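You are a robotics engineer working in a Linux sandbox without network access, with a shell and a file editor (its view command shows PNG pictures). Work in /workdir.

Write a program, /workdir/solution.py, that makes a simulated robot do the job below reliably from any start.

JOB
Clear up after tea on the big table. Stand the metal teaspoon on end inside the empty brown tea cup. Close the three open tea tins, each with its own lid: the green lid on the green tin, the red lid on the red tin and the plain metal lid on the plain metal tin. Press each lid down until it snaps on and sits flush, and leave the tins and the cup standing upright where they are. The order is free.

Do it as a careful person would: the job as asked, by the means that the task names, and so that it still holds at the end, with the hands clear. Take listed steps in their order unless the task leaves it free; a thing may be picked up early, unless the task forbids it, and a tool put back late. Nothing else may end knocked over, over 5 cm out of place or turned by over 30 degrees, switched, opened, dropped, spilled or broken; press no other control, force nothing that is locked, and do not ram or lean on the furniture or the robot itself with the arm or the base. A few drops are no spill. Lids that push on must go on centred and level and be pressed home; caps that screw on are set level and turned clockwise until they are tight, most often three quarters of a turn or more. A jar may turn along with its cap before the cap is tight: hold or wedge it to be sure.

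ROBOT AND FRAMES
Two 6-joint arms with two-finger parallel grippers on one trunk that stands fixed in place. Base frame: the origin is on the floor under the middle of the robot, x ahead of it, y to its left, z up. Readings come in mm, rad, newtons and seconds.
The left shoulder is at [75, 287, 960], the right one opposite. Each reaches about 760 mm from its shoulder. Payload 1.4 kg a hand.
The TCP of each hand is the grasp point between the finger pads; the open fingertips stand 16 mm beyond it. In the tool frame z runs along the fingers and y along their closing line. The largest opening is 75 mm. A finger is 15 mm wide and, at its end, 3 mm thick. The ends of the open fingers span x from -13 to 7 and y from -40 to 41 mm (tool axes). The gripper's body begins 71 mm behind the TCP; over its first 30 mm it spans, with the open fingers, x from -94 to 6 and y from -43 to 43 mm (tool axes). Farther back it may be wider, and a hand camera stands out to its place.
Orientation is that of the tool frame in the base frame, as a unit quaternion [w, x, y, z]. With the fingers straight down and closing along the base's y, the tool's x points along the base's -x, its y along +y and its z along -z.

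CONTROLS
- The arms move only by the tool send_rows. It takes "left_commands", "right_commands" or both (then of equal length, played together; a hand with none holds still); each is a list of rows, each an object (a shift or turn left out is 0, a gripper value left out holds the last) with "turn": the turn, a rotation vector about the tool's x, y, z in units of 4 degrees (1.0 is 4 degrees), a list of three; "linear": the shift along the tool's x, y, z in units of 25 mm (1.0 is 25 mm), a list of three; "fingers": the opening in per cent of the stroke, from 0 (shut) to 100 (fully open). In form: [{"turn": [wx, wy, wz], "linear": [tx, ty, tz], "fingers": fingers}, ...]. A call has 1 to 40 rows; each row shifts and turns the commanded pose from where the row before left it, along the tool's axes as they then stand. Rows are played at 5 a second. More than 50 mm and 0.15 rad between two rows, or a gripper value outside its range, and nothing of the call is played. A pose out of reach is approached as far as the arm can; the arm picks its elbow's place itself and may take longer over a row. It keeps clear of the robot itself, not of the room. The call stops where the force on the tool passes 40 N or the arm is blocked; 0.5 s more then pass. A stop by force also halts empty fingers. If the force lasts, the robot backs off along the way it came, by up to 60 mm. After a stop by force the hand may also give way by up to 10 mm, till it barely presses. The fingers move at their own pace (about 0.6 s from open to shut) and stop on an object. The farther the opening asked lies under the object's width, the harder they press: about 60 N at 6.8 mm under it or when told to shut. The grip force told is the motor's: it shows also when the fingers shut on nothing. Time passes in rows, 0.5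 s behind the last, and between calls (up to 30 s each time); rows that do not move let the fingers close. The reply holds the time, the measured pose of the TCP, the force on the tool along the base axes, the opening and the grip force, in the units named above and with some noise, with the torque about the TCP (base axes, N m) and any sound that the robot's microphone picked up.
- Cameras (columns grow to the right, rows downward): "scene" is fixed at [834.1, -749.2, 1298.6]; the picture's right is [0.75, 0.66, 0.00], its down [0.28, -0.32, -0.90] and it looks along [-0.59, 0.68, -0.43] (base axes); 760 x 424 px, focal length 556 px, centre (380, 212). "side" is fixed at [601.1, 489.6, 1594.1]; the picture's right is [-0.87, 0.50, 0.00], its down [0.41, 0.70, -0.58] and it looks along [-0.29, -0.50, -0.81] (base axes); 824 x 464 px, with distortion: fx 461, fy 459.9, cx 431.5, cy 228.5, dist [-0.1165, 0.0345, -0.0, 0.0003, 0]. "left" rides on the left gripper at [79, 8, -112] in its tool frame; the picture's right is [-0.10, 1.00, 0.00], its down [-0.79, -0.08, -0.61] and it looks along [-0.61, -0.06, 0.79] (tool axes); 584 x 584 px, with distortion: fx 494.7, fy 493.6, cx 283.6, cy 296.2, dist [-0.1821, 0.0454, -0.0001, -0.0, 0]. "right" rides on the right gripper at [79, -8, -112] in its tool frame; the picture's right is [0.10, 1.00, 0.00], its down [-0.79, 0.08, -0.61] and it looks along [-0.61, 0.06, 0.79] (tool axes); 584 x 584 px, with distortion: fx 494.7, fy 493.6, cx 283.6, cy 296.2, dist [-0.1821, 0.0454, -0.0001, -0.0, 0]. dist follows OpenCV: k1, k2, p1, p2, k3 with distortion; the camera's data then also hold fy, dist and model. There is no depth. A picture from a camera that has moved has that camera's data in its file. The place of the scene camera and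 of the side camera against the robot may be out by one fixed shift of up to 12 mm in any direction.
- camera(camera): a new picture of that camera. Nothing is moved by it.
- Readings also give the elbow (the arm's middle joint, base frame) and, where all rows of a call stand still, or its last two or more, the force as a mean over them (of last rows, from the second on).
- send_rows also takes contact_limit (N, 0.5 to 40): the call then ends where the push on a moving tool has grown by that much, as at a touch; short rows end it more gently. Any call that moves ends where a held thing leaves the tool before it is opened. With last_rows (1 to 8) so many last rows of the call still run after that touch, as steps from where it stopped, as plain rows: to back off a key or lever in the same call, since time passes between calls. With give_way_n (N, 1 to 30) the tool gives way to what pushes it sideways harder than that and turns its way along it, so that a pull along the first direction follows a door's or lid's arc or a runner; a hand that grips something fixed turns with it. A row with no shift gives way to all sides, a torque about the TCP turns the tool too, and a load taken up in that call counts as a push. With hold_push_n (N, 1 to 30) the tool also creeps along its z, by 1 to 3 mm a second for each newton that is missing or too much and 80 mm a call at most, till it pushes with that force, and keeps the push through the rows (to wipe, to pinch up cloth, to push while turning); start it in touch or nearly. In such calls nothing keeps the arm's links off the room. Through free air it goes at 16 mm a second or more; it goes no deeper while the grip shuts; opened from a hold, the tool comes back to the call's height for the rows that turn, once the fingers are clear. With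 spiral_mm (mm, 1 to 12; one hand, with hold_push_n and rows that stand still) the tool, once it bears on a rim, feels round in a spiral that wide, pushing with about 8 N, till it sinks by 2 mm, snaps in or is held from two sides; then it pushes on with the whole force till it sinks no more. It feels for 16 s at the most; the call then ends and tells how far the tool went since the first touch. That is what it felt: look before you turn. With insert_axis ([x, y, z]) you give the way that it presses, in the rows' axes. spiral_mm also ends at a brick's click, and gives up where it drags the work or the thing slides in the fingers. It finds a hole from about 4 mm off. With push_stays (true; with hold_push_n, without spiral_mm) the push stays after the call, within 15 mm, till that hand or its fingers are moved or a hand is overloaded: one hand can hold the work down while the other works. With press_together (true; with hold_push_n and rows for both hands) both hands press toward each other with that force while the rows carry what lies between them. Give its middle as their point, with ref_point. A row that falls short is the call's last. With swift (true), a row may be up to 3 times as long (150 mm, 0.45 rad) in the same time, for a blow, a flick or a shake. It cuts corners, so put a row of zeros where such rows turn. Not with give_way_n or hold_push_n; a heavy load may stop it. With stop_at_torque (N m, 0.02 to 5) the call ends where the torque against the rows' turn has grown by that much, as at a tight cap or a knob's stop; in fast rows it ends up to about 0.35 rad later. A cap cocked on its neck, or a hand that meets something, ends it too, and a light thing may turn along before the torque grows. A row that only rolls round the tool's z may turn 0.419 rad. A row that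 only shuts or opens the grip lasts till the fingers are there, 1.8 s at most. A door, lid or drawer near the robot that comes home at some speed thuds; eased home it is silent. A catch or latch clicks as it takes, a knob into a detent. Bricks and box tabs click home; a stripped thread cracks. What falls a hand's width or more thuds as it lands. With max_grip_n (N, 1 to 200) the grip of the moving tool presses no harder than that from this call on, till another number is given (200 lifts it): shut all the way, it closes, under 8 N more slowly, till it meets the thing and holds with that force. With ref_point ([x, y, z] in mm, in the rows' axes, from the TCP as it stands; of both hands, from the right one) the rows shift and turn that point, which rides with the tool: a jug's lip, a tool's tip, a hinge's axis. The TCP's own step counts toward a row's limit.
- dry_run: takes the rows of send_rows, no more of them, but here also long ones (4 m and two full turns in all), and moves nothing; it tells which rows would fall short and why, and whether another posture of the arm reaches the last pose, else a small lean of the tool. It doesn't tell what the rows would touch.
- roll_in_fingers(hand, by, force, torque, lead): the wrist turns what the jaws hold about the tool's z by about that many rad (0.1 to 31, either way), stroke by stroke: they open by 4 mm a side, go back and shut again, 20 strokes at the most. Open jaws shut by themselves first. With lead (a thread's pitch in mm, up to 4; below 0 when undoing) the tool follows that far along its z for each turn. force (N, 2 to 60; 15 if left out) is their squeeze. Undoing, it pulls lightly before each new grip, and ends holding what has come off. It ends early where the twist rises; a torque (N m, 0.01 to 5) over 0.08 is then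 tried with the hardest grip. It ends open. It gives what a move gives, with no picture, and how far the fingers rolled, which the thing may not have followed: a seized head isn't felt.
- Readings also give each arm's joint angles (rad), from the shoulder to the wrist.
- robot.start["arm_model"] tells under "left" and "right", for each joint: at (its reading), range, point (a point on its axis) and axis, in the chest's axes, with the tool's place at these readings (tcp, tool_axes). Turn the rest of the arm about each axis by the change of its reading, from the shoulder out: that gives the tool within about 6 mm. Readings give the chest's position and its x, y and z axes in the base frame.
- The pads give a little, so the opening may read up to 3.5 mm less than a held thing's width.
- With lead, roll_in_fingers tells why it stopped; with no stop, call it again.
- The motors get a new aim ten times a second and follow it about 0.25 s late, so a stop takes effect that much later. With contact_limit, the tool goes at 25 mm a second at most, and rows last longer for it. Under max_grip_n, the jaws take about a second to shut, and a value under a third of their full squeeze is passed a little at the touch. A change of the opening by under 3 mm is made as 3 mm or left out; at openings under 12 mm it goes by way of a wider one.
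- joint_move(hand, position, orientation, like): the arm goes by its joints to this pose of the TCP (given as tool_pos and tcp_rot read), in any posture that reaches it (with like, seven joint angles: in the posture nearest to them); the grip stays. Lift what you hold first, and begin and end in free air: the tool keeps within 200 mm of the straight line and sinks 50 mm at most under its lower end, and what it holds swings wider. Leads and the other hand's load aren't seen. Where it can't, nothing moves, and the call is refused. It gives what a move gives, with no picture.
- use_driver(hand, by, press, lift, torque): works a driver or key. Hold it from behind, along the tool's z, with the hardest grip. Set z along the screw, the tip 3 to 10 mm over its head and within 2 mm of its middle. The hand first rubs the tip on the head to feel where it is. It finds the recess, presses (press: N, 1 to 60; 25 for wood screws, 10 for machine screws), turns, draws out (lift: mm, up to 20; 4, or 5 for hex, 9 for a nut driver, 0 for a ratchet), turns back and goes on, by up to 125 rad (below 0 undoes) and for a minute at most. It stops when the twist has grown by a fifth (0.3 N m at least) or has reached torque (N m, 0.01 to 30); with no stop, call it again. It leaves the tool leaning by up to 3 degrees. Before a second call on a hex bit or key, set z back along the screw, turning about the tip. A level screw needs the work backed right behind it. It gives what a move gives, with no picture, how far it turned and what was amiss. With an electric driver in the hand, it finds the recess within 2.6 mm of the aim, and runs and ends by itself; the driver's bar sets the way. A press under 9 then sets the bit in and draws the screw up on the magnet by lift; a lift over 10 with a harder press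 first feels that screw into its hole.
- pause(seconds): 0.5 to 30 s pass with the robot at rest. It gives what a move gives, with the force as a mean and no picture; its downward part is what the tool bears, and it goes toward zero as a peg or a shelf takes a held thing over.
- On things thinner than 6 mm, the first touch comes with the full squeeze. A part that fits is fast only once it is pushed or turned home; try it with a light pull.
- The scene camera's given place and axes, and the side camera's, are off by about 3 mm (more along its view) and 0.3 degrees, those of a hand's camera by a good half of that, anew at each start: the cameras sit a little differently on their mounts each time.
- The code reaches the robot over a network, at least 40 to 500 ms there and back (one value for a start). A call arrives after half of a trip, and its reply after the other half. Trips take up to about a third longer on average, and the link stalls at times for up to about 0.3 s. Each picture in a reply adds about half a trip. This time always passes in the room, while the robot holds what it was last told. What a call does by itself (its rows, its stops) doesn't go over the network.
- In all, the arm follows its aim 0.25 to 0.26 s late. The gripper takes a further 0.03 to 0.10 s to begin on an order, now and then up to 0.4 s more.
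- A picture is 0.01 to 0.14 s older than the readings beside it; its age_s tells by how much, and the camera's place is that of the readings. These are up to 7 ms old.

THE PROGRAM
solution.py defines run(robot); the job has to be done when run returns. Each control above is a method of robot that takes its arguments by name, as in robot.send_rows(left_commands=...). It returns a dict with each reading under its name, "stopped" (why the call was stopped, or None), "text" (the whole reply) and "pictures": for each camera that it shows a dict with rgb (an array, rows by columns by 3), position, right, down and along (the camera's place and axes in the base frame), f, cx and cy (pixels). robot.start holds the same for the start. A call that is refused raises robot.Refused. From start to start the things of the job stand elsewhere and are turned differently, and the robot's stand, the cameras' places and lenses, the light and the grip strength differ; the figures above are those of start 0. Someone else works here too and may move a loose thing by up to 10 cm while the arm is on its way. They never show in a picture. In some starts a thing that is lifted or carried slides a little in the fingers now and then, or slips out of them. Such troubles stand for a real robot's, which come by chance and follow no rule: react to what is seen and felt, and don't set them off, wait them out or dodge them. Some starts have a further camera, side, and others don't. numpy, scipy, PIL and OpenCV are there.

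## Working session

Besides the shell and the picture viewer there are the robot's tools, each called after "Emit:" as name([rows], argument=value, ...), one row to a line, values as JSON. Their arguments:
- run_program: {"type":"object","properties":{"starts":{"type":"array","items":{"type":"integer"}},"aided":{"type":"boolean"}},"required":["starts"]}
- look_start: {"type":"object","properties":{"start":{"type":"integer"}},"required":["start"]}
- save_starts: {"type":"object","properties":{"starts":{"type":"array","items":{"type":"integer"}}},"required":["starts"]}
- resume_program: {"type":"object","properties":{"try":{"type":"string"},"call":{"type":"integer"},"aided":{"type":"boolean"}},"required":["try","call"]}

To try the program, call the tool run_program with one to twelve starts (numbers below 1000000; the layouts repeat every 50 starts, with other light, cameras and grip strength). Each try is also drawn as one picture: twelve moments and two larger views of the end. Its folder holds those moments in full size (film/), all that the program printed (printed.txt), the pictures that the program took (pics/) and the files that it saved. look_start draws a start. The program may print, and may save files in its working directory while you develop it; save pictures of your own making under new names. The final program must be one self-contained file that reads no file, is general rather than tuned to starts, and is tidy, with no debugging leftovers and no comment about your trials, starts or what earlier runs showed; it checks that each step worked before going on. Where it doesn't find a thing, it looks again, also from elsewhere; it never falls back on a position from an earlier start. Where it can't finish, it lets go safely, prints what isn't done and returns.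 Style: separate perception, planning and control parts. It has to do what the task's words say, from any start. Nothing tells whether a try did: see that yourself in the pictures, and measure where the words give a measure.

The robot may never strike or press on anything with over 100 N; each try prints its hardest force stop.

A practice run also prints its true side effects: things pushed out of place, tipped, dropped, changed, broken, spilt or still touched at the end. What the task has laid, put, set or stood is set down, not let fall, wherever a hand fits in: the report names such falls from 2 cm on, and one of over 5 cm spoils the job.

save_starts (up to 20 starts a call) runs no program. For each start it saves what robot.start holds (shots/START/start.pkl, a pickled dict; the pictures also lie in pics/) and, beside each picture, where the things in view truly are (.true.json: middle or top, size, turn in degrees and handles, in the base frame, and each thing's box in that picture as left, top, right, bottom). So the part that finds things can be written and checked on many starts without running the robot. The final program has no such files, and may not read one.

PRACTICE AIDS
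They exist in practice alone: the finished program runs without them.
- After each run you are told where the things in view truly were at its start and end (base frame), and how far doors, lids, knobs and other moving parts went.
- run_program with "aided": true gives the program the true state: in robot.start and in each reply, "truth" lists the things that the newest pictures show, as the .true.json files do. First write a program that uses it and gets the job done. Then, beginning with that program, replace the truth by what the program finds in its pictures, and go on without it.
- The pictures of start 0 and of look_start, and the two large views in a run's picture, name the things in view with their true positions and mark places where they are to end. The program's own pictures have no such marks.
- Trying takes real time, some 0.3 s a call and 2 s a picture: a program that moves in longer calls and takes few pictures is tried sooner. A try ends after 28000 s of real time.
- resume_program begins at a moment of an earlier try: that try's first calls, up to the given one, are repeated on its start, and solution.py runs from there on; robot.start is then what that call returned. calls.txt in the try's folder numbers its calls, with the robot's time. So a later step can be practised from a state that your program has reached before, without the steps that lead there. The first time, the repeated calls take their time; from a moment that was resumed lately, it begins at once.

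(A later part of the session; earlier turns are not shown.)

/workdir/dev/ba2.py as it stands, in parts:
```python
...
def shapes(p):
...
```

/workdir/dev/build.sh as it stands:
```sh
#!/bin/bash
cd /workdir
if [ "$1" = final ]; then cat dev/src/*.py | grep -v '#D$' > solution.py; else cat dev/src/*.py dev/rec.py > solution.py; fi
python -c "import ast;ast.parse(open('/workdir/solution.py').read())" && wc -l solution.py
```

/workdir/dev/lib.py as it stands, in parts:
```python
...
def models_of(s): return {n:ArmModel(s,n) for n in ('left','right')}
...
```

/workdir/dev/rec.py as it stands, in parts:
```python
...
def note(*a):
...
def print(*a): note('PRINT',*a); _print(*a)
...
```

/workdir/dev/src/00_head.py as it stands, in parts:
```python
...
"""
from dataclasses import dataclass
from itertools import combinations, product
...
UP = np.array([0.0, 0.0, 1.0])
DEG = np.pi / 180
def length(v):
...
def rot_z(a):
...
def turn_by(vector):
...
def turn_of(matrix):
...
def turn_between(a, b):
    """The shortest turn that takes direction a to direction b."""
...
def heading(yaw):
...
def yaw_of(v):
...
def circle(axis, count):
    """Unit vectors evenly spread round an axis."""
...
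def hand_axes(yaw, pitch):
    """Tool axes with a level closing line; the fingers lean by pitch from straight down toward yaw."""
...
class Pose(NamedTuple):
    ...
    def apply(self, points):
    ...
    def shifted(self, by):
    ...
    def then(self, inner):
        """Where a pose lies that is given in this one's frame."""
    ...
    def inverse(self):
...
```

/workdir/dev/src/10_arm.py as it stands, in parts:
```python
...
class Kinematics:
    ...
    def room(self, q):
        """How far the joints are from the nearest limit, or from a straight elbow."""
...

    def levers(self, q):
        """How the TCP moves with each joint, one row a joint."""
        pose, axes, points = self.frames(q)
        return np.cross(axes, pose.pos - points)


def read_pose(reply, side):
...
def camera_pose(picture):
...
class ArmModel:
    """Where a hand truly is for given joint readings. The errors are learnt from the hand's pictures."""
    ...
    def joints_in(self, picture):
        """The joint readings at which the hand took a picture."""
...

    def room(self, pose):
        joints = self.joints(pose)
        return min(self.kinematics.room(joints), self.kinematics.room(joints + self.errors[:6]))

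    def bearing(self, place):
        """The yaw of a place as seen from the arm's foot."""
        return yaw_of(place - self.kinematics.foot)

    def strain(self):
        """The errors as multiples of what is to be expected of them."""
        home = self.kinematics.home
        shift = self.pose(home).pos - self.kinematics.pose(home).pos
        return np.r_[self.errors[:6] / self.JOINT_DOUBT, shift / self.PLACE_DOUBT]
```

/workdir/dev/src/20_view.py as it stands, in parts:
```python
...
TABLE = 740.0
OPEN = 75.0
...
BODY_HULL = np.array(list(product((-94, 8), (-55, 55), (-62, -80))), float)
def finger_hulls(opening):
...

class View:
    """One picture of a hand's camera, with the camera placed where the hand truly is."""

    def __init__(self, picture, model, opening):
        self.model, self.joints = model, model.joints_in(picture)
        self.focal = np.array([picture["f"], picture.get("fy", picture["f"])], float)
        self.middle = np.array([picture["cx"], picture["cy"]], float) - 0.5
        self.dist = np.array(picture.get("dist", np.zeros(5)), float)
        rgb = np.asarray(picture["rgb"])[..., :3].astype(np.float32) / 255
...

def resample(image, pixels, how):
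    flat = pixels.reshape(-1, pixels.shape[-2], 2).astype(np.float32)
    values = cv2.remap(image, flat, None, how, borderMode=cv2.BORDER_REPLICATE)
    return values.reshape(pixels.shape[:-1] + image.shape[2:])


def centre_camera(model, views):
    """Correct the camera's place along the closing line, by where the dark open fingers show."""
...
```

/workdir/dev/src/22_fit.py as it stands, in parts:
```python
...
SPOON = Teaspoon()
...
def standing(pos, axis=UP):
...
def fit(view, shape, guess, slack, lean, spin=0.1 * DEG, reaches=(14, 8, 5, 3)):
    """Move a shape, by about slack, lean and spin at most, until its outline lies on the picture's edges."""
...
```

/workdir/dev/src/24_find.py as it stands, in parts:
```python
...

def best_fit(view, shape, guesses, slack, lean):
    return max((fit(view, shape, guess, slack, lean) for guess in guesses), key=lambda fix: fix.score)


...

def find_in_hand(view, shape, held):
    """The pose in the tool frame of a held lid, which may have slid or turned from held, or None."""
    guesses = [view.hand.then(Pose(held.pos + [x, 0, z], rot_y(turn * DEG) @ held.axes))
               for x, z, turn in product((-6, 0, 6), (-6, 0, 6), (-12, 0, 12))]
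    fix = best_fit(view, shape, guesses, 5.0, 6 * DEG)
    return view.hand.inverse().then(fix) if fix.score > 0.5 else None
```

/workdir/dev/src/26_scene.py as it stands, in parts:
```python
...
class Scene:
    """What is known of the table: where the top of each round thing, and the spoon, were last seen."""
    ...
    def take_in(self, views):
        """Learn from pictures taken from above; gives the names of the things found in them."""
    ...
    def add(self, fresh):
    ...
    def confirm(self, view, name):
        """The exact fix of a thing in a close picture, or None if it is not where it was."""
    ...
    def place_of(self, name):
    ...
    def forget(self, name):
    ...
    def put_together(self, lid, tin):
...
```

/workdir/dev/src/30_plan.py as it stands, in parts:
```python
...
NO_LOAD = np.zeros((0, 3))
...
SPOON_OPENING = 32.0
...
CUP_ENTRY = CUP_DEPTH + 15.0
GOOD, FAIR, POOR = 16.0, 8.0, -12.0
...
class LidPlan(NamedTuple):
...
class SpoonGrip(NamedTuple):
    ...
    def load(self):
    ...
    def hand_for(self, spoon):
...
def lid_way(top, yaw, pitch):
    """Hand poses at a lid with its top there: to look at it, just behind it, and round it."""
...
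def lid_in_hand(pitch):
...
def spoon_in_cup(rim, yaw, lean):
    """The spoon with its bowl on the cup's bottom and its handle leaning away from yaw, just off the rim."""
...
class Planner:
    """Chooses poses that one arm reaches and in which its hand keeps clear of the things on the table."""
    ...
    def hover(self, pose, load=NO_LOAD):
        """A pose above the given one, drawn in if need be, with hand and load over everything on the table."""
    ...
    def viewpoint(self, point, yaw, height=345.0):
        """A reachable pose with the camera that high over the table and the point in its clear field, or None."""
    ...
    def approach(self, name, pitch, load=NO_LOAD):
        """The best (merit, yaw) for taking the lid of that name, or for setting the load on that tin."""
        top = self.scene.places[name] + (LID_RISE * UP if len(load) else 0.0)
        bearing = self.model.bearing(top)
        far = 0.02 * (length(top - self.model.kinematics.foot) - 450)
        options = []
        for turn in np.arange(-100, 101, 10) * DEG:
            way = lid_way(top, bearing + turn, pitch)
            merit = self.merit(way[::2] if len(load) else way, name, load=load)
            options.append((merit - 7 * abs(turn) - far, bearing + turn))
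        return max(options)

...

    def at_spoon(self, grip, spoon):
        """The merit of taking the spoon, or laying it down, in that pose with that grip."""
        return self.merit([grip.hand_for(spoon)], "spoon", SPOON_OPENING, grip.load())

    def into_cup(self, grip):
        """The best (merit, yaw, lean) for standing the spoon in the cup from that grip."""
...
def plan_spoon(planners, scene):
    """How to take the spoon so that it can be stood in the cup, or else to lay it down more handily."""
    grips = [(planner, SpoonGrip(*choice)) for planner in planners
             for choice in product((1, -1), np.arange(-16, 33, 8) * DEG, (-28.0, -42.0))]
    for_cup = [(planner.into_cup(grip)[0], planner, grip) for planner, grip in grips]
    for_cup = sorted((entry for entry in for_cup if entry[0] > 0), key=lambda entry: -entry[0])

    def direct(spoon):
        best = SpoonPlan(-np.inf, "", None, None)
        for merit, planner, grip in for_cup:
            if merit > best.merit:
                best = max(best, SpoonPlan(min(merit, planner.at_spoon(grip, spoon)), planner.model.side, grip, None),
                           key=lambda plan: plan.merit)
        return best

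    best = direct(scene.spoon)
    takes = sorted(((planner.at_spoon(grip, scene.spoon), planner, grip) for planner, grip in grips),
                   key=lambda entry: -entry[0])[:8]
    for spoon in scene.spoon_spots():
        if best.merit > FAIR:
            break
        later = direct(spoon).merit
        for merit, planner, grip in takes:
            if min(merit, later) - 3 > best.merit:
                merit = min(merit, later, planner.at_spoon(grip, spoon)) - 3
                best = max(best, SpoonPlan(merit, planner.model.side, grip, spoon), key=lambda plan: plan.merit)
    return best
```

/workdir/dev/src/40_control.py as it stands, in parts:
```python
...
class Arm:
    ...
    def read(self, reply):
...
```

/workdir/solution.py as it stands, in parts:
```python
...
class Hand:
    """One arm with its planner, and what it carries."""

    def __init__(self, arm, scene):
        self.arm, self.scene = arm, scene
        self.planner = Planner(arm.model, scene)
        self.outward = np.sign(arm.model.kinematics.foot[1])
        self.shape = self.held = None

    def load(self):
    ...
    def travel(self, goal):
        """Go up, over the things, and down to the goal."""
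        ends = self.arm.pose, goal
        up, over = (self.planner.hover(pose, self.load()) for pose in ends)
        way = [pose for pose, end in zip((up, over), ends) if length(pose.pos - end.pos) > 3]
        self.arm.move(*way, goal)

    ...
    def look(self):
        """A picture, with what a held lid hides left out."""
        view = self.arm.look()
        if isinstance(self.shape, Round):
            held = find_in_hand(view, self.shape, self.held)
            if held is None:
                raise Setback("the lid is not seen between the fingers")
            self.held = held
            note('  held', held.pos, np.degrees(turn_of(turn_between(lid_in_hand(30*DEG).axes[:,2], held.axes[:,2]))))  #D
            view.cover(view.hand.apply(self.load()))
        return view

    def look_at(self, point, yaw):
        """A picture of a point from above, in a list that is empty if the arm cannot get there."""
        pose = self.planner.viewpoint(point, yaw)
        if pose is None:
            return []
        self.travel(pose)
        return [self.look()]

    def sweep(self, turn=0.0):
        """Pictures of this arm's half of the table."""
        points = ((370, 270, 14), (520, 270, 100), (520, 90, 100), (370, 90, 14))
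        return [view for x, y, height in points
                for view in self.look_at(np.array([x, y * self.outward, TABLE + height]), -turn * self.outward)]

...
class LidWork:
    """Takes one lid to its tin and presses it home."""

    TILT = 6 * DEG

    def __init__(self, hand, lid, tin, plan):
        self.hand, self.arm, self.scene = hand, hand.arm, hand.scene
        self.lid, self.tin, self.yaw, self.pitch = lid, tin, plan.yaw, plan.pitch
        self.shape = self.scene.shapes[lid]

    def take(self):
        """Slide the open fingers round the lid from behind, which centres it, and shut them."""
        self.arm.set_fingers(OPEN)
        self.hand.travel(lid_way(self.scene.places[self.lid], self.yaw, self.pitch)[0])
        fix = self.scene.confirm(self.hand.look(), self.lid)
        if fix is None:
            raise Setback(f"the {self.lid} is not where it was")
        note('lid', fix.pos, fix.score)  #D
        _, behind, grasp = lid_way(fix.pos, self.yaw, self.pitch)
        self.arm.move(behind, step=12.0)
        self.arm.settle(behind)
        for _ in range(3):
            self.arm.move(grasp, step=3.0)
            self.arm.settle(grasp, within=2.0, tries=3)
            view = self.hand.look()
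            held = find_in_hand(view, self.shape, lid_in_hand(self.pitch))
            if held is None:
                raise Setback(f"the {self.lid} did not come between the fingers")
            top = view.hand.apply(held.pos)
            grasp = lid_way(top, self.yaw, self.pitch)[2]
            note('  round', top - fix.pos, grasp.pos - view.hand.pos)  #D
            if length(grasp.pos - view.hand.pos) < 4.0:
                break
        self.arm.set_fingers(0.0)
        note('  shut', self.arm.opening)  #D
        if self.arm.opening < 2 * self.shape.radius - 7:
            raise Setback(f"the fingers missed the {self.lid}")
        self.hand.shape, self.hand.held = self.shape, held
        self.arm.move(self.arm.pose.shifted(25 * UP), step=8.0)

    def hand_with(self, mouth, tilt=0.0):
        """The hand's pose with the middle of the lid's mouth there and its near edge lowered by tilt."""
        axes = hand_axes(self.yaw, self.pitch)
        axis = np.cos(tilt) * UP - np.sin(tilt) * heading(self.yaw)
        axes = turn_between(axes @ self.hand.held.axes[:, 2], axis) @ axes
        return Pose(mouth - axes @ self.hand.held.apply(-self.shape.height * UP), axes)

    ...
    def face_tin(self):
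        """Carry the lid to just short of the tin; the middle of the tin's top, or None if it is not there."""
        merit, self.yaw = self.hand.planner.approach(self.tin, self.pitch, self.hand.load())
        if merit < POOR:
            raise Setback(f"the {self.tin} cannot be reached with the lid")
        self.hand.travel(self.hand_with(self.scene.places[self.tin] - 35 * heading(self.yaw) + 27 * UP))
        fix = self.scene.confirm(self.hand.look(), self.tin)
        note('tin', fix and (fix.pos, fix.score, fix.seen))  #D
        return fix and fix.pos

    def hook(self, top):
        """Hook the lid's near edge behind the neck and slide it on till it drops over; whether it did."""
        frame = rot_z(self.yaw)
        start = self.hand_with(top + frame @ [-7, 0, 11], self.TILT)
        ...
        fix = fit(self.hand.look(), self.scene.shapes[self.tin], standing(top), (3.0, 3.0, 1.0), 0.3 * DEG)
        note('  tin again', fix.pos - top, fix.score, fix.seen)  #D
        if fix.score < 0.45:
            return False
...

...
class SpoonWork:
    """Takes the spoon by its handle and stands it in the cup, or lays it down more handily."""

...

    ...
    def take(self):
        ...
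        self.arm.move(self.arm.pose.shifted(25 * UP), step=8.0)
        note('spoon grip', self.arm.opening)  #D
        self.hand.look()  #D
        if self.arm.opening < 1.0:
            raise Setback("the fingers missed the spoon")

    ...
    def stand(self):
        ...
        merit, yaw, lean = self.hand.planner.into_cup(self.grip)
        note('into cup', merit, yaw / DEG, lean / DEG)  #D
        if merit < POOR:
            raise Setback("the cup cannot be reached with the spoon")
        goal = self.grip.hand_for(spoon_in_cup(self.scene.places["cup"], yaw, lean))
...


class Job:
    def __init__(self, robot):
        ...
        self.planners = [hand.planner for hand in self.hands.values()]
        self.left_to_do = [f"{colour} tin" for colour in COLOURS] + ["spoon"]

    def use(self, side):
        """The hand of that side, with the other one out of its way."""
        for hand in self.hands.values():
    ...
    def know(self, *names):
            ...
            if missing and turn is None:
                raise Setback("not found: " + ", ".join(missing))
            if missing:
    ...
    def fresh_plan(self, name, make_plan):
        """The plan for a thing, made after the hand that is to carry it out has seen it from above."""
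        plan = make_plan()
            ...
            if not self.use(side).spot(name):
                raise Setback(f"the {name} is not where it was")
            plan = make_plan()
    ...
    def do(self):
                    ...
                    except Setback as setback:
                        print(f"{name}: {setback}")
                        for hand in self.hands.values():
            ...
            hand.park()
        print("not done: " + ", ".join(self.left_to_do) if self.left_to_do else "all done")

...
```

```bash
cd /workdir && cat > /tmp/a.py <<'E'
exec(open('/workdir/dev/lib.py').read())
for run in ['010_start0','011_start1','011_start3','011_start6']:
  L=pickle.load(open(f'runs/{run}/log.pkl','rb')); M=models_of(L[0][2])
  for side in M:
    K=M[side].kinematics; at=read_pose(L[0][2],side); D=[]; qprev=K.inverse(at)
    for name,k,r,_ in L[1:]:
        R=k.get(side+'_commands')
        if not R: continue
        qs=[K.inverse(at)]
        for row in R:
            at=at.then(Pose(np.array(row.get('linear',[0,0,0]))*25.,turn_by(np.array(row.get('turn',[0,0,0]))*4*DEG))); qs.append(K.inverse(at))
        q=K.inverse(read_pose(r,side))
        if len(R)>8 and read_pose(r,side).pos[2]>800: D.append(np.r_[(qs[-1]-q)*1e3,(qs[-1]-qs[-5])*1e3, length(at.pos[:2]-K.foot[:2])])
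    D=np.array(D); out=[]
    for j in range(6):
        p,n=D[D[:,6+j]>15,j],D[D[:,6+j]<-15,j]
        out.append('%5.1f±%.1f/%5.1f±%.1f'%(p.mean() if len(p) else 0,p.std() if len(p) else 0,n.mean() if len(n) else 0,n.std() if len(n) else 0))
    print(run[-6:],side[0],' | '.join(out))
E
python /tmp/a.py
```

```text
start0 l   6.0±1.7/  0.3±1.5 |   9.6±7.1/  1.8±14.1 |   5.1±7.3/ -0.3±9.9 |  -3.0±8.2/ -1.7±5.7 |  10.7±0.0/ -4.9±2.4 |   7.4±3.0/  0.9±0.9
start0 r   1.2±1.8/ -4.7±3.5 |   7.5±4.5/-15.2±6.5 |   3.5±4.5/ -1.5±8.7 |   2.6±5.3/ -7.3±5.2 |   2.9±1.0/ -6.2±0.0 |   1.8±1.5/ -5.9±2.0
start1 l   1.2±2.3/ -1.6±2.1 |  11.8±5.7/-11.1±3.0 |   4.2±4.3/-13.8±9.0 |  13.7±7.4/-10.1±7.8 |   7.6±5.3/ -6.3±0.4 |   3.6±6.4/ -1.8±0.3
start1 r   4.4±1.8/ -0.7±2.2 |   9.1±4.3/-13.3±3.7 |   4.6±6.4/-11.8±10.6 |   7.2±6.8/ -4.7±6.0 |   5.0±0.0/ -7.1±0.0 |   6.3±3.5/ -5.5±0.3
start3 l   4.4±1.1/ -2.5±0.5 |   9.8±4.4/ -7.8±0.5 |   7.0±6.6/ -6.8±5.7 |   5.0±5.5/ -8.7±6.3 |   0.0±0.0/ -2.9±0.0 |   4.8±1.3/ -4.9±1.7
start3 r   1.2±2.3/ -3.3±1.8 |  11.7±3.3/ -4.9±15.0 |   5.8±4.2/ -7.7±5.6 |   3.7±4.1/ -6.6±5.0 |   6.7±0.8/ -4.5±2.1 |   5.4±2.6/ -3.6±3.4
start6 l   4.9±3.1/ -1.3±2.4 |  10.0±3.5/ 10.5±19.0 |   2.4±1.5/ -2.9±6.6 |   0.5±4.3/ -9.4±8.0 |   0.0±0.0/ -8.0±0.0 |   5.6±2.4/ -2.0±3.9
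start6 r   2.9±3.2/ -4.7±0.7 |   6.9±5.6/ -4.8±12.5 |   6.2±4.8/  0.4±10.0 |  -1.1±4.9/ -6.7±6.7 |   8.7±0.3/ -8.6±4.6 |   3.9±3.7/ -5.6±3.5
```

```bash
cd /workdir && cp -r dev/src dev/src_v1 && python - <<'E'
import re
def sub(path, old, new):
    s=open(path).read(); assert s.count(old)==1,(path,old,s.count(old)); open(path,'w').write(s.replace(old,new))
A='dev/src/10_arm.py'
sub(A,'''    def room(self, pose):
        joints = self.joints(pose)
        return min(self.kinematics.room(joints), self.kinematics.room(joints + self.errors[:6]))
''','''    def room(self, pose):
        """How freely a pose is reached, in rad of the joints; below zero, it is not."""
        joints = self.joints(pose)
        return min(self.kinematics.room(joints), self.kinematics.room(joints + self.errors[:6]),
                   0.03 + self.gap_to_trunk(self.kinematics.pose(joints)) / 100)

    def gap_to_trunk(self, pose):
        """How much nearer the robot lets a hand come to the trunk's beam and to its own arm's foot."""
        tcp, camera, wrist = pose.apply(np.array([np.zeros(3), self.mount.pos, -self.kinematics.wrist_to_tcp])) \\
            - self.kinematics.foot
        return min(max(camera[0] - 135, camera[2] + 75), max(tcp[0] - 175, tcp[2] + 60),
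                   length(camera[:2]) - 100, max(length(wrist[:2]) - 195, wrist[2] - 60))
''')
V='dev/src/20_view.py'
s=open(V).read()
a=s.index('class View:'); b=s.index('def resample')
s=s[:a]+'''class Picture:
    """One picture, with its camera's lens and place."""

    def __init__(self, picture):
        self.eye, self.axes = camera_pose(picture)
        self.focal = np.array([picture["f"], picture.get("fy", picture["f"])], float)
        self.middle = np.array([picture["cx"], picture["cy"]], float) - 0.5
        self.dist = np.array(picture.get("dist", np.zeros(5)), float)
        rgb = np.asarray(picture["rgb"])[..., :3].astype(np.float32) / 255
        self.lab = cv2.cvtColor(cv2.GaussianBlur(rgb, (0, 0), 0.7), cv2.COLOR_RGB2Lab)
        self.free = np.zeros(rgb.shape[:2], np.uint8)
        self.free[2:-2, 2:-2] = 1

    def cover(self, points, margin=5):
        """Mark what lies behind a convex body as hidden."""
        hull = cv2.convexHull(np.clip(self.project(points), -3000, 3000).astype(np.int32))
        cv2.fillConvexPoly(self.free, hull, 0)
        cv2.polylines(self.free, [hull], True, 0, 2 * margin)

    def project(self, points):
        local = (points - self.eye) @ self.axes
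        xy = local[..., :2] / np.maximum(local[..., 2:], 1.0)
        r2 = np.minimum(np.sum(xy ** 2, axis=-1, keepdims=True), 1.5)
        k1, k2, _, _, k3 = self.dist
        return xy * (1 + r2 * (k1 + r2 * (k2 + r2 * k3))) * self.focal + self.middle

    def colours(self, pixels):
        return resample(self.lab, pixels, cv2.INTER_LINEAR)

    def sees(self, pixels):
        return resample(self.free, pixels, cv2.INTER_NEAREST) > 0


class View(Picture):
    """A picture of a hand's camera, with the camera placed where the hand truly is."""

    def __init__(self, picture, model, opening):
        super().__init__(picture)
        self.model, self.joints = model, model.joints_in(picture)
        self.place()
        for hull in finger_hulls(opening) + [BODY_HULL]:
            self.cover(self.hand.apply(hull))

    def place(self):
        """Put the camera where the arm's model now says it was."""
        self.hand = self.model.pose(self.joints)
        self.eye, self.axes = self.hand.then(self.model.mount.shifted(self.model.mount_error))


'''+s[b:]
open(V,'w').write(s)

F='dev/src/24_find.py'
sub(F,'''def find_in_hand(view''','''def find_spoon_close_by(view, spoon):
    """The fix of the spoon if a close picture shows it lying within some millimetres of that pose, or None."""
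    guesses = [Pose(spoon.pos + spoon.axes @ [x, y, 0], spoon.axes) for x, y in product((-5, 5), (-8, -4, 0, 4, 8))]
    fix = max((fit(view, SPOON, guess, (5.0, 5.0, 1.0), 0.5 * DEG, 2 * DEG) for guess in guesses), key=score_of)
    note('  spoon close', fix.pos - spoon.pos, fix.score, fix.seen)  #D
    return fix if fix.score > 0.5 else None


def cup_has_gone(before, after, rim):
    """Whether the light table shows in a fixed camera's later picture where the dark cup stood."""
    inside = np.vstack([radius * circle(UP, 12) - depth * UP for radius, depth in product((12, 24), (0, 15, 30, 45))])
    pixels = before.project(rim + inside)
    change = after.colours(pixels) - before.colours(pixels)
    note('  cup change', np.mean((change[:, 0] > 12) & (change[:, 2] > 8) & before.sees(pixels)))  #D
    return np.mean((change[:, 0] > 12) & (change[:, 2] > 8) & before.sees(pixels)) > 0.15


def find_in_hand(view''')
sub(F,'''def best_fit(view, shape, guesses, slack, lean):
    return max((fit(view, shape, guess, slack, lean) for guess in guesses), key=lambda fix: fix.score)
''','''def best_fit(view, shape, guesses, *freedom):
    return max((fit(view, shape, guess, *freedom) for guess in guesses), key=lambda fix: fix.score)
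''')
sub(F,'''max((fit(view, SPOON, guess, (5.0, 5.0, 1.0), 0.5 * DEG, 2 * DEG) for guess in guesses), key=score_of)''','''best_fit(view, SPOON, guesses, (5.0, 5.0, 1.0), 0.5 * DEG, 2 * DEG)''')

P='dev/src/30_plan.py'
sub(P,'''    for_cup = [(planner.into_cup(grip)[0], planner, grip) for planner, grip in grips]''','''    for_cup = [(planner.into_cup(grip)[0], planner, grip) for planner, grip in grips if grip.facing > 0]''')
E
cat > dev/src/40_control.py <<'E'
# ============================================================ control

class Setback(Exception):
    """A step did not work out; the job may try it again."""


class Arm:
    """Brings one hand to true poses, although its joints are soft and stick."""

    LAG = np.array([3.0, 9.0, 9.0, 5.0, 5.0, 5.0]) * 1e-3
    CLOSE_ENOUGH = np.array([1.0, 1.5, 1.5, 3.0, 3.0, 4.0]) * 1e-3
    STIFFNESS = np.array([80.0, 80.0, 80.0, 60.0, 10.0, 10.0]) * 1e3
    REST = {"linear": [0.0, 0.0, 0.0]}

    def __init__(self, robot, side):
        self.robot, self.side = robot, side
        self.model = ArmModel(robot.start, side)
        self.snaps = 0
        self.read(robot.start)
        self.aim = self.joints

    @property
    def pose(self):
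        return self.model.pose(self.joints)

    def read(self, reply):
        self.reply = reply
        self.joints = self.model.kinematics.inverse(read_pose(reply, self.side))
        self.opening = reply[f"{self.side}_grip_width"]
        self.snaps += "snap" in str(reply.get("heard", ""))

    def anchor(self):
        """In free air, command the pose that the hand has, so that the commanded pose is known exactly."""
        position, orientation, like = (self.reply[f"{self.side}_{key}"] for key in ("tool_pos", "tcp_rot", "joint angles"))
        self.aim = self.joints
        try:
            self.read(self.robot.joint_move(hand=self.side, position=position, orientation=orientation, like=like))
        except self.robot.Refused as refusal:
            print(f"{self.side} arm: {refusal}")

    def send(self, rows):
        try:
            self.read(self.robot.send_rows(**{f"{self.side}_commands": rows}))
        except self.robot.Refused as refusal:
            raise Setback(str(refusal)) from refusal
        if self.reply["stopped"] or "out of reach" in self.reply["text"]:
            self.aim = self.joints
            raise Setback(self.reply["stopped"] or "a pose was out of reach")

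    def steps(self, start, end, turn_rate):
        """The way between two sets of joint angles, as rows of allowed size with the angles they lead to."""
        step = self.model.kinematics.pose(start).inverse().then(self.model.kinematics.pose(end))
        turn = turn_of(step.axes)
        if length(step.pos) < 48 and length(turn) < turn_rate:
            return [({"linear": (step.pos / 25).tolist(), "turn": (turn / (4 * DEG)).tolist()}, end)]
        middle = (start + end) / 2
        return self.steps(start, middle, turn_rate) + self.steps(middle, end, turn_rate)

    def follow(self, aims, turn_rate=0.145):
        """Lead the commanded pose through these joint angles, kept within the joints' limits."""
        aims = [self.model.kinematics.allowed(aim) for aim in aims]
        steps = [step for start, end in zip([self.aim] + aims, aims) for step in self.steps(start, end, turn_rate)]
        for first in range(0, len(steps), 39):
            rows, reached = zip(*steps[first:first + 39])
            self.send([*rows, self.REST])
            self.aim = reached[-1]

    def move(self, *goals, step=30.0):
        """Take the TCP along straight lines, easing in and out, each joint led by its friction's lag."""
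        start, joints, aims = self.pose, self.joints, []
        lead = np.clip(self.aim - joints, -self.LAG, self.LAG)
        for goal in goals:
            first, last = joints, self.model.joints(goal)
            count = int(max(length(goal.pos - start.pos) / step, np.abs(last - first).max() / 0.09)) + 2
            for part in (1 - np.cos(np.linspace(0, np.pi, count + 1)[1:])) / 2:
                axes = self.model.pose(first + part * (last - first)).axes
                before, joints = joints, self.model.joints(Pose(start.pos + part * (goal.pos - start.pos), axes))
                lead = np.where(np.abs(joints - before) > 3e-4, np.sign(joints - before) * self.LAG, lead)
                aims.append(joints + lead)
            start = goal
        self.follow(aims)

    def settle(self, goal, within=1.0, tries=5):
        """Work off what friction leaves of a move, till the TCP is that near to the goal."""
        target = self.model.joints(goal)
        for _ in range(tries):
            if length((goal.pos - self.pose.pos) * [1, 1, 0.6]) < within:
                break
            miss, pull = target - self.joints, self.aim - self.joints
            way = np.sign(miss)
            lead = way * np.clip(way * pull, 0.7 * self.LAG, 3 * self.LAG)
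            self.follow([np.where(np.abs(miss) > self.CLOSE_ENOUGH, target + lead, self.aim)])
        note('  settle', self.pose.pos - goal.pos, np.degrees(turn_of(self.pose.axes @ goal.axes.T)), _)  #D

    def nudge(self, shift):
        """Shift the commanded pose, whatever the hand is touching."""
        self.follow([self.model.joints(self.model.pose(self.aim).shifted(shift))])

    def bear(self, pose, force):
        """Hold a pose at the hand's present height and push down, by stretching each joint's spring."""
        joints = self.model.joints(pose.shifted((self.pose.pos - pose.pos)[2] * UP))
        stretch = self.model.kinematics.levers(joints) @ (-force * UP) / self.STIFFNESS
        self.follow([joints + stretch], turn_rate=0.03)

    def set_fingers(self, opening):
        self.send([{"fingers": 100 * opening / OPEN}, self.REST])

    def look(self):
        view = View(self.robot.camera(camera=self.side)["pictures"][self.side], self.model, self.opening)
        self.joints = view.joints
        return view

    def look_from_afar(self):
        return Picture(self.robot.camera(camera="scene")["pictures"]["scene"])


E
python - <<'E'
def sub(path, old, new):
    s=open(path).read(); assert s.count(old)==1,(path,old,s.count(old)); open(path,'w').write(s.replace(old,new))
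sub('/workdir/dev/src/10_arm.py','''    def levers(self, q):''','''    def allowed(self, q):
        """The nearest joint angles that keep within the limits, with the elbow bent."""
        short = max(0.2 - q[2], 0.0)
        return np.clip(q + short * np.array([0, -0.5, 1, -0.5, 0, 0]), self.limits[:, 0] + 0.01, self.limits[:, 1] - 0.01)

    def levers(self, q):''')
E
```

```text
(no output)
```

```bash
cd /workdir && cat > dev/src/50_job.py <<'E'
# ============================================================ the job

COLOURS = ("green", "red", "metal")
ATTEMPTS = 5


class Hand:
    """One arm with its planner, and what it carries."""

    def __init__(self, arm, scene):
        self.arm, self.scene = arm, scene
        self.planner = Planner(arm.model, scene)
        self.outward = np.sign(arm.model.kinematics.foot[1])
        self.shape = self.held = None

    def load(self):
        return self.held.apply(self.shape.hull()) if self.held else NO_LOAD

    def lift(self):
        self.arm.move(self.arm.pose.shifted(25 * UP), step=8.0)

    def travel(self, goal):
        """Go up, over the things, and down to the goal."""
        ends = self.arm.pose, goal
        up, over = (self.planner.hover(pose, self.load()) for pose in ends)
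        way = [pose for pose, end in zip((up, over), ends) if length(pose.pos - end.pos) > 3]
        self.arm.move(*way, goal)

    def come_down(self, goal):
        self.arm.settle(goal.shifted((self.arm.pose.pos - goal.pos)[2] * UP), within=1.5, tries=3)
        self.arm.move(goal, step=5.0)
        self.arm.settle(goal, within=1.5, tries=2)

    def park(self):
        rest = Pose(self.arm.model.kinematics.foot + [200, 150 * self.outward, 40], hand_axes(0.0, 5 * DEG))
        if length(self.arm.pose.pos - rest.pos) > 40:
            self.travel(rest)

    def look(self):
        """A picture, with what a held lid hides left out."""
        view = self.arm.look()
        if isinstance(self.shape, Round):
            held = find_in_hand(view, self.shape, self.held)
            if held is None:
                raise Setback("the lid is not seen between the fingers")
            note('  held', held.pos, np.degrees(turn_of(turn_between(self.held.axes[:,2], held.axes[:,2]))))  #D
            self.held = held
            view.cover(view.hand.apply(self.load()))
        return view

    def look_at(self, point, yaw):
        """A picture of a point from above, in a list that is empty if the arm cannot get there."""
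        pose = self.planner.viewpoint(point, yaw)
        if pose is None:
            return []
        self.travel(pose)
        return [self.look()]

    def sweep(self, turn):
        """Pictures of this arm's half of the table."""
        points = ((370, 290, 14), (510, 290, 100), (510, 90, 100), (370, 90, 14))
        return [view for x, y, height in points
                for view in self.look_at(np.array([x, y * self.outward, TABLE + height]), -turn * self.outward)]

    def spot(self, name):
        """Look where a thing was and, if it is gone, round about."""
        place = self.scene.place_of(name)
        bearing = self.arm.model.bearing(place)
        for ahead, aside, turn in ((0, 0, 0), (-70, 0, 0), (60, 0, 0), (0, 80, -0.5), (0, -80, 0.5)):
            if name in self.scene.take_in(self.look_at(place + rot_z(bearing) @ [ahead, aside, 0], bearing + turn)):
                note('spot', name, self.scene.place_of(name), ahead, aside)  #D
                return
        self.scene.forget(name)
        raise Setback(f"the {name} is not where it was")

    def let_go(self, opening, retreat):
        self.arm.set_fingers(opening)
        self.shape = self.held = None
        self.arm.move(self.arm.pose.shifted(retreat), step=8.0)

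    def press(self, seat):
        """Push down ever harder with the hand at that pose, till a snap is heard or the robot stops it."""
        snaps = self.arm.snaps
        with suppress(Setback):
            for force in range(4, 46, 3):
                self.arm.bear(seat, force)
                note('  press', force, self.arm.pose.pos - seat.pos)  #D
                if self.arm.snaps > snaps:
                    break
        for _ in range(2):
            self.arm.bear(seat, 1.0)


class Work:
    """Something done with one thing in one hand. After a setback, the thing is put back where it lay."""

    def __init__(self, hand, name):
        self.hand, self.arm, self.scene, self.name = hand, hand.arm, hand.scene, name

    def __enter__(self):
        return self

    def __exit__(self, kind, setback, trace):
        for _ in range(3 if kind is Setback else 0):
            with suppress(Setback):
                self.give_up()
                return

    def give_up(self):
        self.arm.send([Arm.REST] * 3)
        if self.hand.held and not self.still_held():
            note('LOST', self.name)  #D
            self.hand.shape = self.hand.held = None
            self.scene.forget(self.name)
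        if not self.hand.held:
            self.arm.set_fingers(min(self.arm.opening + 25, OPEN))
        self.hand.lift()
        self.arm.anchor()
        if self.hand.held:
            self.put_back()


class LidWork(Work):
    """Takes one lid to its tin and presses it home."""

    TILT = 6 * DEG
    SHORT = 8.0

    def __init__(self, hand, lid, tin, plan):
        super().__init__(hand, lid)
        self.tin, self.plan, self.yaw, self.pitch = tin, plan, plan.yaw, plan.pitch
        self.shape = self.scene.shapes[lid]

    def still_held(self):
        return self.arm.opening > self.shape.radius

    def take(self):
        """Slide the open fingers round the lid from behind, which centres it, and shut them."""
        self.arm.set_fingers(OPEN)
        self.hand.travel(lid_way(self.scene.places[self.name], self.yaw, self.pitch)[0])
        fix = self.scene.confirm(self.hand.look(), self.name)
        if fix is None:
            raise Setback(f"the {self.name} is not where it was")
        note('lid', fix.pos, fix.score)  #D
        _, behind, grasp = lid_way(fix.pos, self.yaw, self.pitch)
        self.arm.move(behind, step=12.0)
        self.arm.settle(behind)
        for _ in range(3):
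            self.arm.move(grasp, step=3.0)
            self.arm.settle(grasp, within=2.0, tries=3)
            view = self.hand.look()
            held = find_in_hand(view, self.shape, lid_in_hand(self.pitch))
            if held is None:
                raise Setback(f"the {self.name} did not come between the fingers")
            grasp = lid_way(view.hand.apply(held.pos), self.yaw, self.pitch)[2]
            note('  round', view.hand.apply(held.pos) - fix.pos, grasp.pos - view.hand.pos)  #D
            if length(grasp.pos - view.hand.pos) < 4.0:
                break
        self.arm.set_fingers(0.0)
        if self.arm.opening < 2 * self.shape.radius - 7:
            raise Setback(f"the fingers missed the {self.name}")
        self.hand.shape, self.hand.held = self.shape, held
        self.hand.lift()

    def put_back(self):
        self.yaw = self.plan.yaw
        with suppress(Setback):
            self.hand.look()
        goal = self.hand_with(self.scene.places[self.name] - self.shape.height * UP)
        self.hand.travel(goal.shifted(25 * UP))
        self.hand.come_down(goal)
        self.hand.let_go(OPEN, 15 * UP - 30 * heading(self.yaw))

    def hand_with(self, mouth, tilt=0.0):
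        """The hand's pose with the middle of the lid's mouth there and its near edge lowered by tilt."""
        axes = hand_axes(self.yaw, self.pitch)
        axis = np.cos(tilt) * UP - np.sin(tilt) * heading(self.yaw)
        axes = turn_between(axes @ self.hand.held.axes[:, 2], axis) @ axes
        return Pose(mouth - axes @ self.hand.held.apply(-self.shape.height * UP), axes)

    def mouth(self):
        return self.arm.pose.then(self.hand.held).apply(-self.shape.height * UP)

    def face_tin(self):
        """Carry the lid to just short of the tin; the middle of the tin's top, or None if it is not there."""
        merit, self.yaw = self.hand.planner.approach(self.tin, self.pitch, self.hand.load())
        if merit < POOR:
            raise Setback(f"the {self.tin} cannot be reached with the lid")
        self.hand.travel(self.hand_with(self.scene.places[self.tin] - 35 * heading(self.yaw) + 27 * UP))
        fix = self.scene.confirm(self.hand.look(), self.tin)
        note('tin', merit, fix and (fix.pos, round(fix.score,2), round(fix.seen,2)))  #D
        return fix and fix.pos

    def hook(self, top):
        """Hook the lid's near edge behind the neck and slide it on till it drops over; whether it did."""
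        frame = rot_z(self.yaw)
        start = self.hand_with(top + frame @ [-self.SHORT, 0, 11], self.TILT)
        self.arm.move(start, step=8.0)
        self.arm.settle(start, within=2.5, tries=2)
        fix = fit(self.hand.look(), self.scene.shapes[self.tin], standing(top), (3.0, 3.0, 1.0), 0.3 * DEG)
        note('  tin again', fix.pos - top, fix.score, fix.seen)  #D
        if fix.score < 0.45:
            return False
        self.arm.move(self.hand_with(fix.pos + frame @ [-self.SHORT, 0, 0], self.TILT), step=3.0)
        for _ in range(20):
            ahead, aside, over = (self.mouth() - fix.pos) @ frame
            sag = (self.arm.pose.pos - self.arm.model.pose(self.arm.aim).pos)[2]
            note('  hook', np.array([ahead, aside, over, sag]))  #D
            if over < -9:
                return True
            if ahead > 5:
                break
            forward = 1.5 if over < 1 or sag > 12 else -0.5 * (ahead + self.SHORT)
            self.arm.nudge(frame @ [forward, -0.5 * aside, -1.5 if sag < 14 else 0.0])
        return False

    def put_on(self):
        """Set the lid on the tin, press it down and let go."""
        for _ in range(ATTEMPTS):
            top = self.face_tin()
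            if top is None:
                self.hand.spot(self.tin)
            elif self.hook(top):
                self.hand.press(self.hand_with(self.mouth()))
                self.hand.let_go(OPEN, 15 * UP - 40 * heading(self.yaw))
                return
            else:
                self.hand.lift()
        raise Setback(f"the {self.name} did not go onto the {self.tin}")


class PressWork(Work):
    """Presses a lid that lies on its tin home, with the fingertips from above."""

    FINGERTIP = np.array([7.0, 0.0, 16.0])

    def press(self, plan):
        self.arm.set_fingers(OPEN)
        self.hand.travel(lid_way(self.scene.places[self.name], plan.yaw, plan.pitch)[0])
        fix = self.scene.confirm(self.hand.look(), self.name)
        if fix is None:
            raise Setback(f"the {self.name} is not where it was")
        self.arm.set_fingers(36.0)
        axes = hand_axes(plan.yaw, plan.pitch)
        seat = Pose(fix.pos - axes @ self.FINGERTIP, axes)
        self.arm.move(seat.shifted(15 * UP), step=8.0)
        self.hand.come_down(seat)
        self.hand.press(seat)
        self.hand.lift()
        self.hand.let_go(OPEN, -35 * heading(plan.yaw))


class SpoonWork(Work):
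    """Takes the spoon by its handle and stands it in the cup, or lays it down more handily."""

    def __init__(self, hand, grip):
        super().__init__(hand, "spoon")
        self.grip = grip

    def still_held(self):
        return self.arm.opening > 1.0

    def take(self):
        self.arm.set_fingers(SPOON_OPENING)
        self.hand.travel(self.grip.hand_for(self.scene.spoon).shifted(30 * UP))
        fix = find_spoon_close_by(self.hand.look(), self.scene.spoon)
        if fix is None:
            raise Setback("the spoon is not where it was")
        self.scene.spoon = Pose(np.append(fix.pos[:2], TABLE), rot_z(yaw_of(fix.axes[:, 0])))
        self.hand.come_down(self.grip.hand_for(self.scene.spoon))
        self.arm.set_fingers(0.0)
        if not self.still_held():
            raise Setback("the fingers missed the spoon")
        self.hand.shape, self.hand.held = SPOON, self.grip.held()
        self.hand.lift()
        note('spoon grip', self.arm.opening)  #D
        self.hand.look()  #D

    def put_back(self):
        self.lay(self.scene.spoon)

    def lay(self, spoon):
        goal = self.grip.hand_for(spoon)
        self.hand.travel(goal.shifted(25 * UP))
        self.hand.come_down(goal)
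        self.scene.spoon = spoon
        self.hand.let_go(SPOON_OPENING, 30 * UP)

    def face_cup(self):
        """Bring the spoon upright over the cup; the hand's pose with the spoon in it."""
        for _ in range(ATTEMPTS):
            self.hand.spot("cup")
            before = self.arm.look_from_afar()
            merit, yaw, lean = self.hand.planner.into_cup(self.grip)
            note('into cup', merit, yaw / DEG, lean / DEG)  #D
            if merit < POOR:
                raise Setback("the cup cannot be reached with the spoon")
            goal = self.grip.hand_for(spoon_in_cup(self.scene.places["cup"], yaw, lean))
            self.hand.travel(goal.shifted(CUP_ENTRY * UP))
            self.arm.settle(goal.shifted(CUP_ENTRY * UP), within=2.0)
            self.hand.look()  #D
            if not cup_has_gone(before, self.arm.look_from_afar(), self.scene.places["cup"]):
                break
        return goal

    def stand(self):
        goal = self.face_cup()
        self.arm.move(goal.shifted(12 * UP), step=8.0)
        self.hand.come_down(goal)
        self.hand.look()  #D
        self.scene.forget("spoon")
        self.hand.let_go(SPOON_OPENING + 15, -45 * goal.axes[:, 2] + 15 * UP)
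        self.hand.look()  #D
        self.arm.set_fingers(OPEN)  #D
        self.hand.look()  #D
        self.hand.spot("cup")  #D


class Job:
    def __init__(self, robot):
        arms = [Arm(robot, side) for side in ("left", "right")]
        self.scene = Scene([arm.model for arm in arms])
        self.hands = {arm.side: Hand(arm, self.scene) for arm in arms}
        self.planners = [hand.planner for hand in self.hands.values()]
        self.left_to_do = [f"{colour} tin" for colour in COLOURS] + ["spoon"]
        self.snapped = set()

    def use(self, side):
        """The hand of that side, with the other one out of its way."""
        for hand in self.hands.values():
            if hand.arm.side != side:
                hand.park()
        return self.hands[side]

    def survey(self, turn):
        views = []
        for side in self.hands:
            hand = self.use(side)
            hand.arm.set_fingers(OPEN)
            own = hand.sweep(turn)
            centre_camera(hand.arm.model, own)
            views += own
        self.scene.take_in(views)
        note('survey', {k: v[:2].round() for k, v in self.scene.places.items()}, self.scene.place_of('spoon'))  #D

    def search(self, *names):
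        """Survey the table, from ever other sides, till the named things are found."""
        for turn in (0.0, 0.5, -0.4, None):
            missing = [name for name in names if self.scene.place_of(name) is None]
            if missing and turn is None:
                raise Setback("not found: " + ", ".join(missing))
            if missing:
                self.survey(turn)

    def fresh_plan(self, name, make_plan):
        """The plan for a thing, made after the hand that is to carry it out has seen it from above."""
        plan = make_plan()
        for _ in range(3):
            if plan.merit < POOR:
                break
            side = plan.side
            self.use(side).spot(name)
            plan = make_plan()
            if plan.side == side and plan.merit >= POOR:
                note('plan', name, plan.side, plan.merit, (plan.yaw/DEG, plan.pitch/DEG) if name!='spoon' else (plan.grip, plan.lay_at and (plan.lay_at.pos, yaw_of(plan.lay_at.axes[:,0])/DEG)))  #D
                return plan
        raise Setback(f"no way to get at the {name}")

    def plan_lid(self, lid, tin):
        return max(planner.plan_lid(lid, tin) for planner in self.planners)

    def close(self, tin):
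        lid = tin.replace("tin", "lid")
        if lid in self.scene.shapes:
            self.search(lid, tin)
            plan = self.fresh_plan(lid, lambda: self.plan_lid(lid, tin))
            hand = self.use(plan.side)
            snaps = hand.arm.snaps
            with LidWork(hand, lid, tin, plan) as work:
                work.take()
                work.put_on()
            self.scene.put_together(lid, tin)
        else:
            self.search(tin)
            plan = self.fresh_plan(tin, lambda: max(planner.plan_press(tin) for planner in self.planners))
            hand = self.use(plan.side)
            snaps = hand.arm.snaps
            with PressWork(hand, tin) as work:
                work.press(plan)
        if hand.arm.snaps > snaps:
            self.snapped.add(tin)
        fix = self.scene.confirm(hand.look(), tin)
        note('closed', tin in self.snapped, fix and (fix.pos, fix.score))  #D
        if fix is None:
            hand.spot(tin)
        if tin not in self.snapped:
            raise Setback(f"the {lid} has not snapped on")
        self.left_to_do.remove(tin)

    def stand_spoon(self, _):
        self.search("spoon", "cup")
        plan = self.fresh_plan("spoon", lambda: plan_spoon(self.planners, self.scene))
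        with SpoonWork(self.use(plan.side), plan.grip) as work:
            work.take()
            if plan.lay_at:
                work.lay(plan.lay_at)
            else:
                work.stand()
                self.left_to_do.remove("spoon")

    def ease(self, name):
        """How easy a part of the job is as things stand. The spoon comes last, when the lids are out of its way."""
        lid = name.replace("tin", "lid")
        return self.plan_lid(lid, name).merit if {lid, name} <= set(self.scene.places) else -np.inf

    def do(self):
        for hand in self.hands.values():
            hand.arm.anchor()
        with suppress(Setback):
            self.search("spoon", *self.scene.shapes)
        for _ in range(ATTEMPTS + 1):
            this_round = list(self.left_to_do)
            while this_round and not any(hand.held for hand in self.hands.values()):
                name = max(this_round, key=self.ease)
                this_round.remove(name)
                try:
                    (self.stand_spoon if name == "spoon" else self.close)(name)
                except Setback as setback:
                    print(f"{name}: {setback}")
        for hand in self.hands.values():
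            with suppress(Setback):
                hand.park()
        print("not done: " + ", ".join(self.left_to_do) if self.left_to_do else "all done")


def run(robot):
    Job(robot).do()
E
python - <<'E'
def sub(path, old, new):
    s=open(path).read(); assert s.count(old)==1,(path,old,s.count(old)); open(path,'w').write(s.replace(old,new))
sub('/workdir/dev/src/00_head.py','from dataclasses','from contextlib import suppress\nfrom dataclasses')
P='/workdir/dev/src/30_plan.py'
sub(P,'''    def at_spoon(self''','''    def plan_press(self, tin):
        merit, yaw = self.approach(tin, 30 * DEG)
        return LidPlan(merit, self.model.side, yaw, 30 * DEG)

    def at_spoon(self''')
sub(P,'''        options = []
        for yaw, lean in product(np.arange(0, 360, 15) * DEG, np.array([12, 20, 26]) * DEG):
            hand = grip.hand_for(spoon_in_cup(self.scene.places["cup"], yaw, lean))
''','''        rim, options = self.scene.places["cup"], []
        if self.viewpoint(rim, self.model.bearing(rim)) is None:
            return -np.inf, 0.0, 0.0
        for yaw, lean in product(np.arange(0, 360, 15) * DEG, np.array([12, 20, 26]) * DEG):
            hand = grip.hand_for(spoon_in_cup(rim, yaw, lean))
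''')
E
cat dev/t14.py
```

```text
exec(open('/workdir/dev/lib.py').read())
from truth import load
for i in range(30):
    s,T=load(i); M=models_of(s); sc=Scene(list(M.values()))
    def th(n): return sorted([t for t in T if t['name']==n and 'size' in t],key=lambda t:t['centre'][1])
    try:
        D={'green lid':th('tea caddy lid')[0],'red lid':th('tea caddy lid')[1],'green tin':th('tea caddy')[0],'red tin':th('tea caddy')[1],'metal lid':th('tea tin lid')[0],'metal tin':th('tea tin')[0],'cup':th('brown tea cup')[0]}; sp=th('teaspoon')[0]
    except IndexError: print(i,'incomplete'); continue
    for n,t in D.items(): sc.places[n]=np.r_[t['centre'][:2],TABLE+sc.shapes[n].height]
    class FS:
        def __init__(s,p): s.p=p
        def measure(s): return s.p,np.zeros(3)
    sc.sightings=[FS(p) for p in sc.places.values()]
    sc.spoon=Fix(np.r_[sp['centre'][:2],TABLE],rot_z(sp['yaw']*DEG),1,1,None)
    P={n:Planner(M[n],sc) for n in M}; o=[]; t0=time.time()
    for c in ('green','red','metal'):
        p=max(pl.plan_lid(c+' lid',c+' tin') for pl in P.values())
        o.append(f"{p.side[0]}{p.merit:5.1f} y{(p.yaw-M[p.side].bearing(sc.places[c+' lid']))/DEG:4.0f} p{p.pitch/DEG:.0f}")
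        sc.put_together(c+' lid',c+' tin')
    t1=time.time(); p=plan_spoon(list(P.values()),sc)
    print(i,'spoon',sp['yaw'],round(p.merit,1),p.side,p.grip and (p.grip.facing,round(p.grip.pitch/DEG),p.grip.along),p.lay_at and (p.lay_at.pos-sc.spoon.pos,round(yaw_of(p.lay_at.axes[:,0])/DEG)),f'{t1-t0:.1f} {time.time()-t1:.1f}')
```

```bash
cd /workdir && sed -i "s/print(i,'spoon'/print(i,'|'.join(o),'spoon'/" dev/t14.py && bash dev/build.sh && python dev/t14.py
```

```text
1536 solution.py
0 r 17.6 y   0 p30|l 16.9 y   0 p30|r 17.2 y   0 p30 spoon 91.0 10.0 right (1, 0, -42.0) (array([0., 0., 0.]), 0) 1.4 1.7
1 r 17.5 y   0 p30|l 16.8 y   0 p30|r 16.8 y   0 p30 spoon -177.0 11.6 right (-1, 16, -28.0) (array([0., 0., 0.]), -90) 1.4 1.4
2 r 16.3 y  20 p30|l 15.6 y  10 p30|r 17.7 y  10 p30 spoon -63.0 15.9 left (1, 24, -28.0) None 1.9 1.5
3 r 17.9 y   0 p30|l 15.6 y  20 p30|r 17.9 y   0 p30 spoon 178.0 6.6 right (-1, 32, -28.0) (array([-30.,   0.,   0.]), -90) 1.7 4.5
4 r 17.7 y   0 p30|l 17.5 y   0 p30|r 17.2 y   0 p30 spoon -6.0 10.6 left (1, 32, -42.0) None 1.1 1.3
5 r 16.9 y  30 p30|l 17.1 y -10 p30|r 18.2 y  10 p30 spoon -116.0 14.7 left (1, 16, -42.0) None 1.4 1.4
6 r 17.5 y   0 p30|l 17.3 y   0 p30|r 14.9 y   0 p30 spoon -74.0 15.5 left (1, 16, -42.0) None 1.5 1.6
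7 r 17.5 y   0 p30|l 16.7 y  20 p30|r 16.1 y   0 p30 spoon -159.0 12.6 right (-1, 16, -28.0) (array([0., 0., 0.]), -90) 1.4 1.4
8 r 17.8 y   0 p30|l 17.7 y   0 p30|r 14.4 y  30 p30 spoon 84.0 11.9 left (-1, -16, -42.0) (array([0., 0., 0.]), -90) 1.7 1.5
9 r 18.4 y  10 p30|l 18.0 y -10 p30|r 16.0 y   0 p30 spoon -69.0 14.7 left (1, 16, -42.0) None 1.6 1.3
10 r 18.5 y  10 p30|l 15.7 y -10 p30|r 17.1 y   0 p30 spoon -130.0 11.0 left (1, -16, -28.0) (array([0., 0., 0.]), -120) 1.8 1.5
11 r 16.9 y   0 p30|l 15.9 y   0 p30|r 16.7 y   0 p30 spoon 179.0 -0.1 right (-1, 32, -28.0) (array([0., 0., 0.]), -90) 1.3 3.1
12 r 16.5 y   0 p30|l  6.9 y  40 p35|r 16.1 y   0 p30 spoon -166.0 11.4 right (-1, 24, -28.0) (array([0., 0., 0.]), -90) 1.5 1.4
13 r 17.3 y   0 p30|l 16.9 y   0 p30|r 16.8 y   0 p30 spoon -5.0 14.6 left (1, 16, -42.0) None 1.3 1.3
14 r 16.3 y   0 p30|l 17.6 y   0 p30|r 16.7 y -10 p30 spoon 14.0 14.5 left (1, 24, -28.0) None 1.2 1.2
15 r 17.6 y   0 p30|l 17.4 y   0 p30|r 16.2 y   0 p30 spoon -36.0 14.5 left (1, 16, -42.0) None 1.3 1.4
16 r 16.6 y   0 p30|l 16.0 y   0 p30|r 16.0 y   0 p30 spoon 178.0 11.4 right (-1, 24, -28.0) (array([0., 0., 0.]), -90) 1.2 1.3
17 r 17.9 y   0 p30|l 16.9 y   0 p30|r 17.3 y   0 p30 spoon 111.0 12.0 left (-1, 32, -28.0) (array([0., 0., 0.]), -120) 1.3 1.4
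18 r 18.0 y   0 p30|l 17.3 y   0 p30|r 16.9 y   0 p30 spoon 4.0 14.1 left (1, 16, -42.0) None 1.1 1.2
19 r 16.8 y   0 p30|l 13.2 y -40 p30|r 16.1 y   0 p30 spoon 91.0 11.8 right (1, 24, -28.0) (array([ 30., -50.,   0.]), -60) 1.4 1.4
20 r 17.8 y   0 p30|l 16.8 y   0 p30|r 16.9 y   0 p30 spoon -97.0 8.9 left (1, 8, -28.0) None 1.2 1.4
21 r 18.0 y   0 p30|l 17.4 y   0 p30|r 16.7 y   0 p30 spoon -126.0 11.5 left (1, -16, -28.0) (array([0., 0., 0.]), -90) 1.3 1.4
22 r 17.6 y  20 p30|l 18.4 y   0 p30|r 17.6 y   0 p30 spoon 119.0 9.3 right (1, 0, -42.0) (array([30.,  0.,  0.]), 60) 1.4 1.4
23 r 17.8 y   0 p30|l 10.2 y   0 p35|r 13.2 y   0 p30 spoon 113.0 7.3 right (1, 0, -42.0) (array([30.,  0.,  0.]), -60) 2.0 3.3
24 r 17.6 y   0 p30|l 17.9 y   0 p30|r 16.6 y   0 p30 spoon 21.0 14.6 left (1, 16, -42.0) None 1.3 1.4
25 r 17.6 y   0 p30|l 14.2 y   0 p30|r 17.4 y   0 p30 spoon 115.0 8.9 left (-1, 32, -28.0) (array([30.,  0.,  0.]), 60) 1.8 1.3
26 r 17.8 y   0 p30|l 16.5 y   0 p30|r 17.3 y   0 p30 spoon 21.0 14.5 left (1, 16, -42.0) None 1.1 1.5
27 r 17.4 y   0 p30|l 16.9 y   0 p30|r 17.3 y   0 p30 spoon -58.0 14.5 left (1, 16, -42.0) None 1.3 1.4
28 r 18.2 y   0 p30|l 16.1 y  10 p30|r 17.7 y   0 p30 spoon -176.0 12.7 right (-1, 32, -28.0) (array([0., 0., 0.]), -90) 1.2 1.5
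29 r 17.7 y   0 p30|l 16.8 y   0 p30|r 17.7 y   0 p30 spoon -164.0 11.9 right (-1, 32, -28.0) (array([-30.,   0.,   0.]), -90) 1.1 1.5
```

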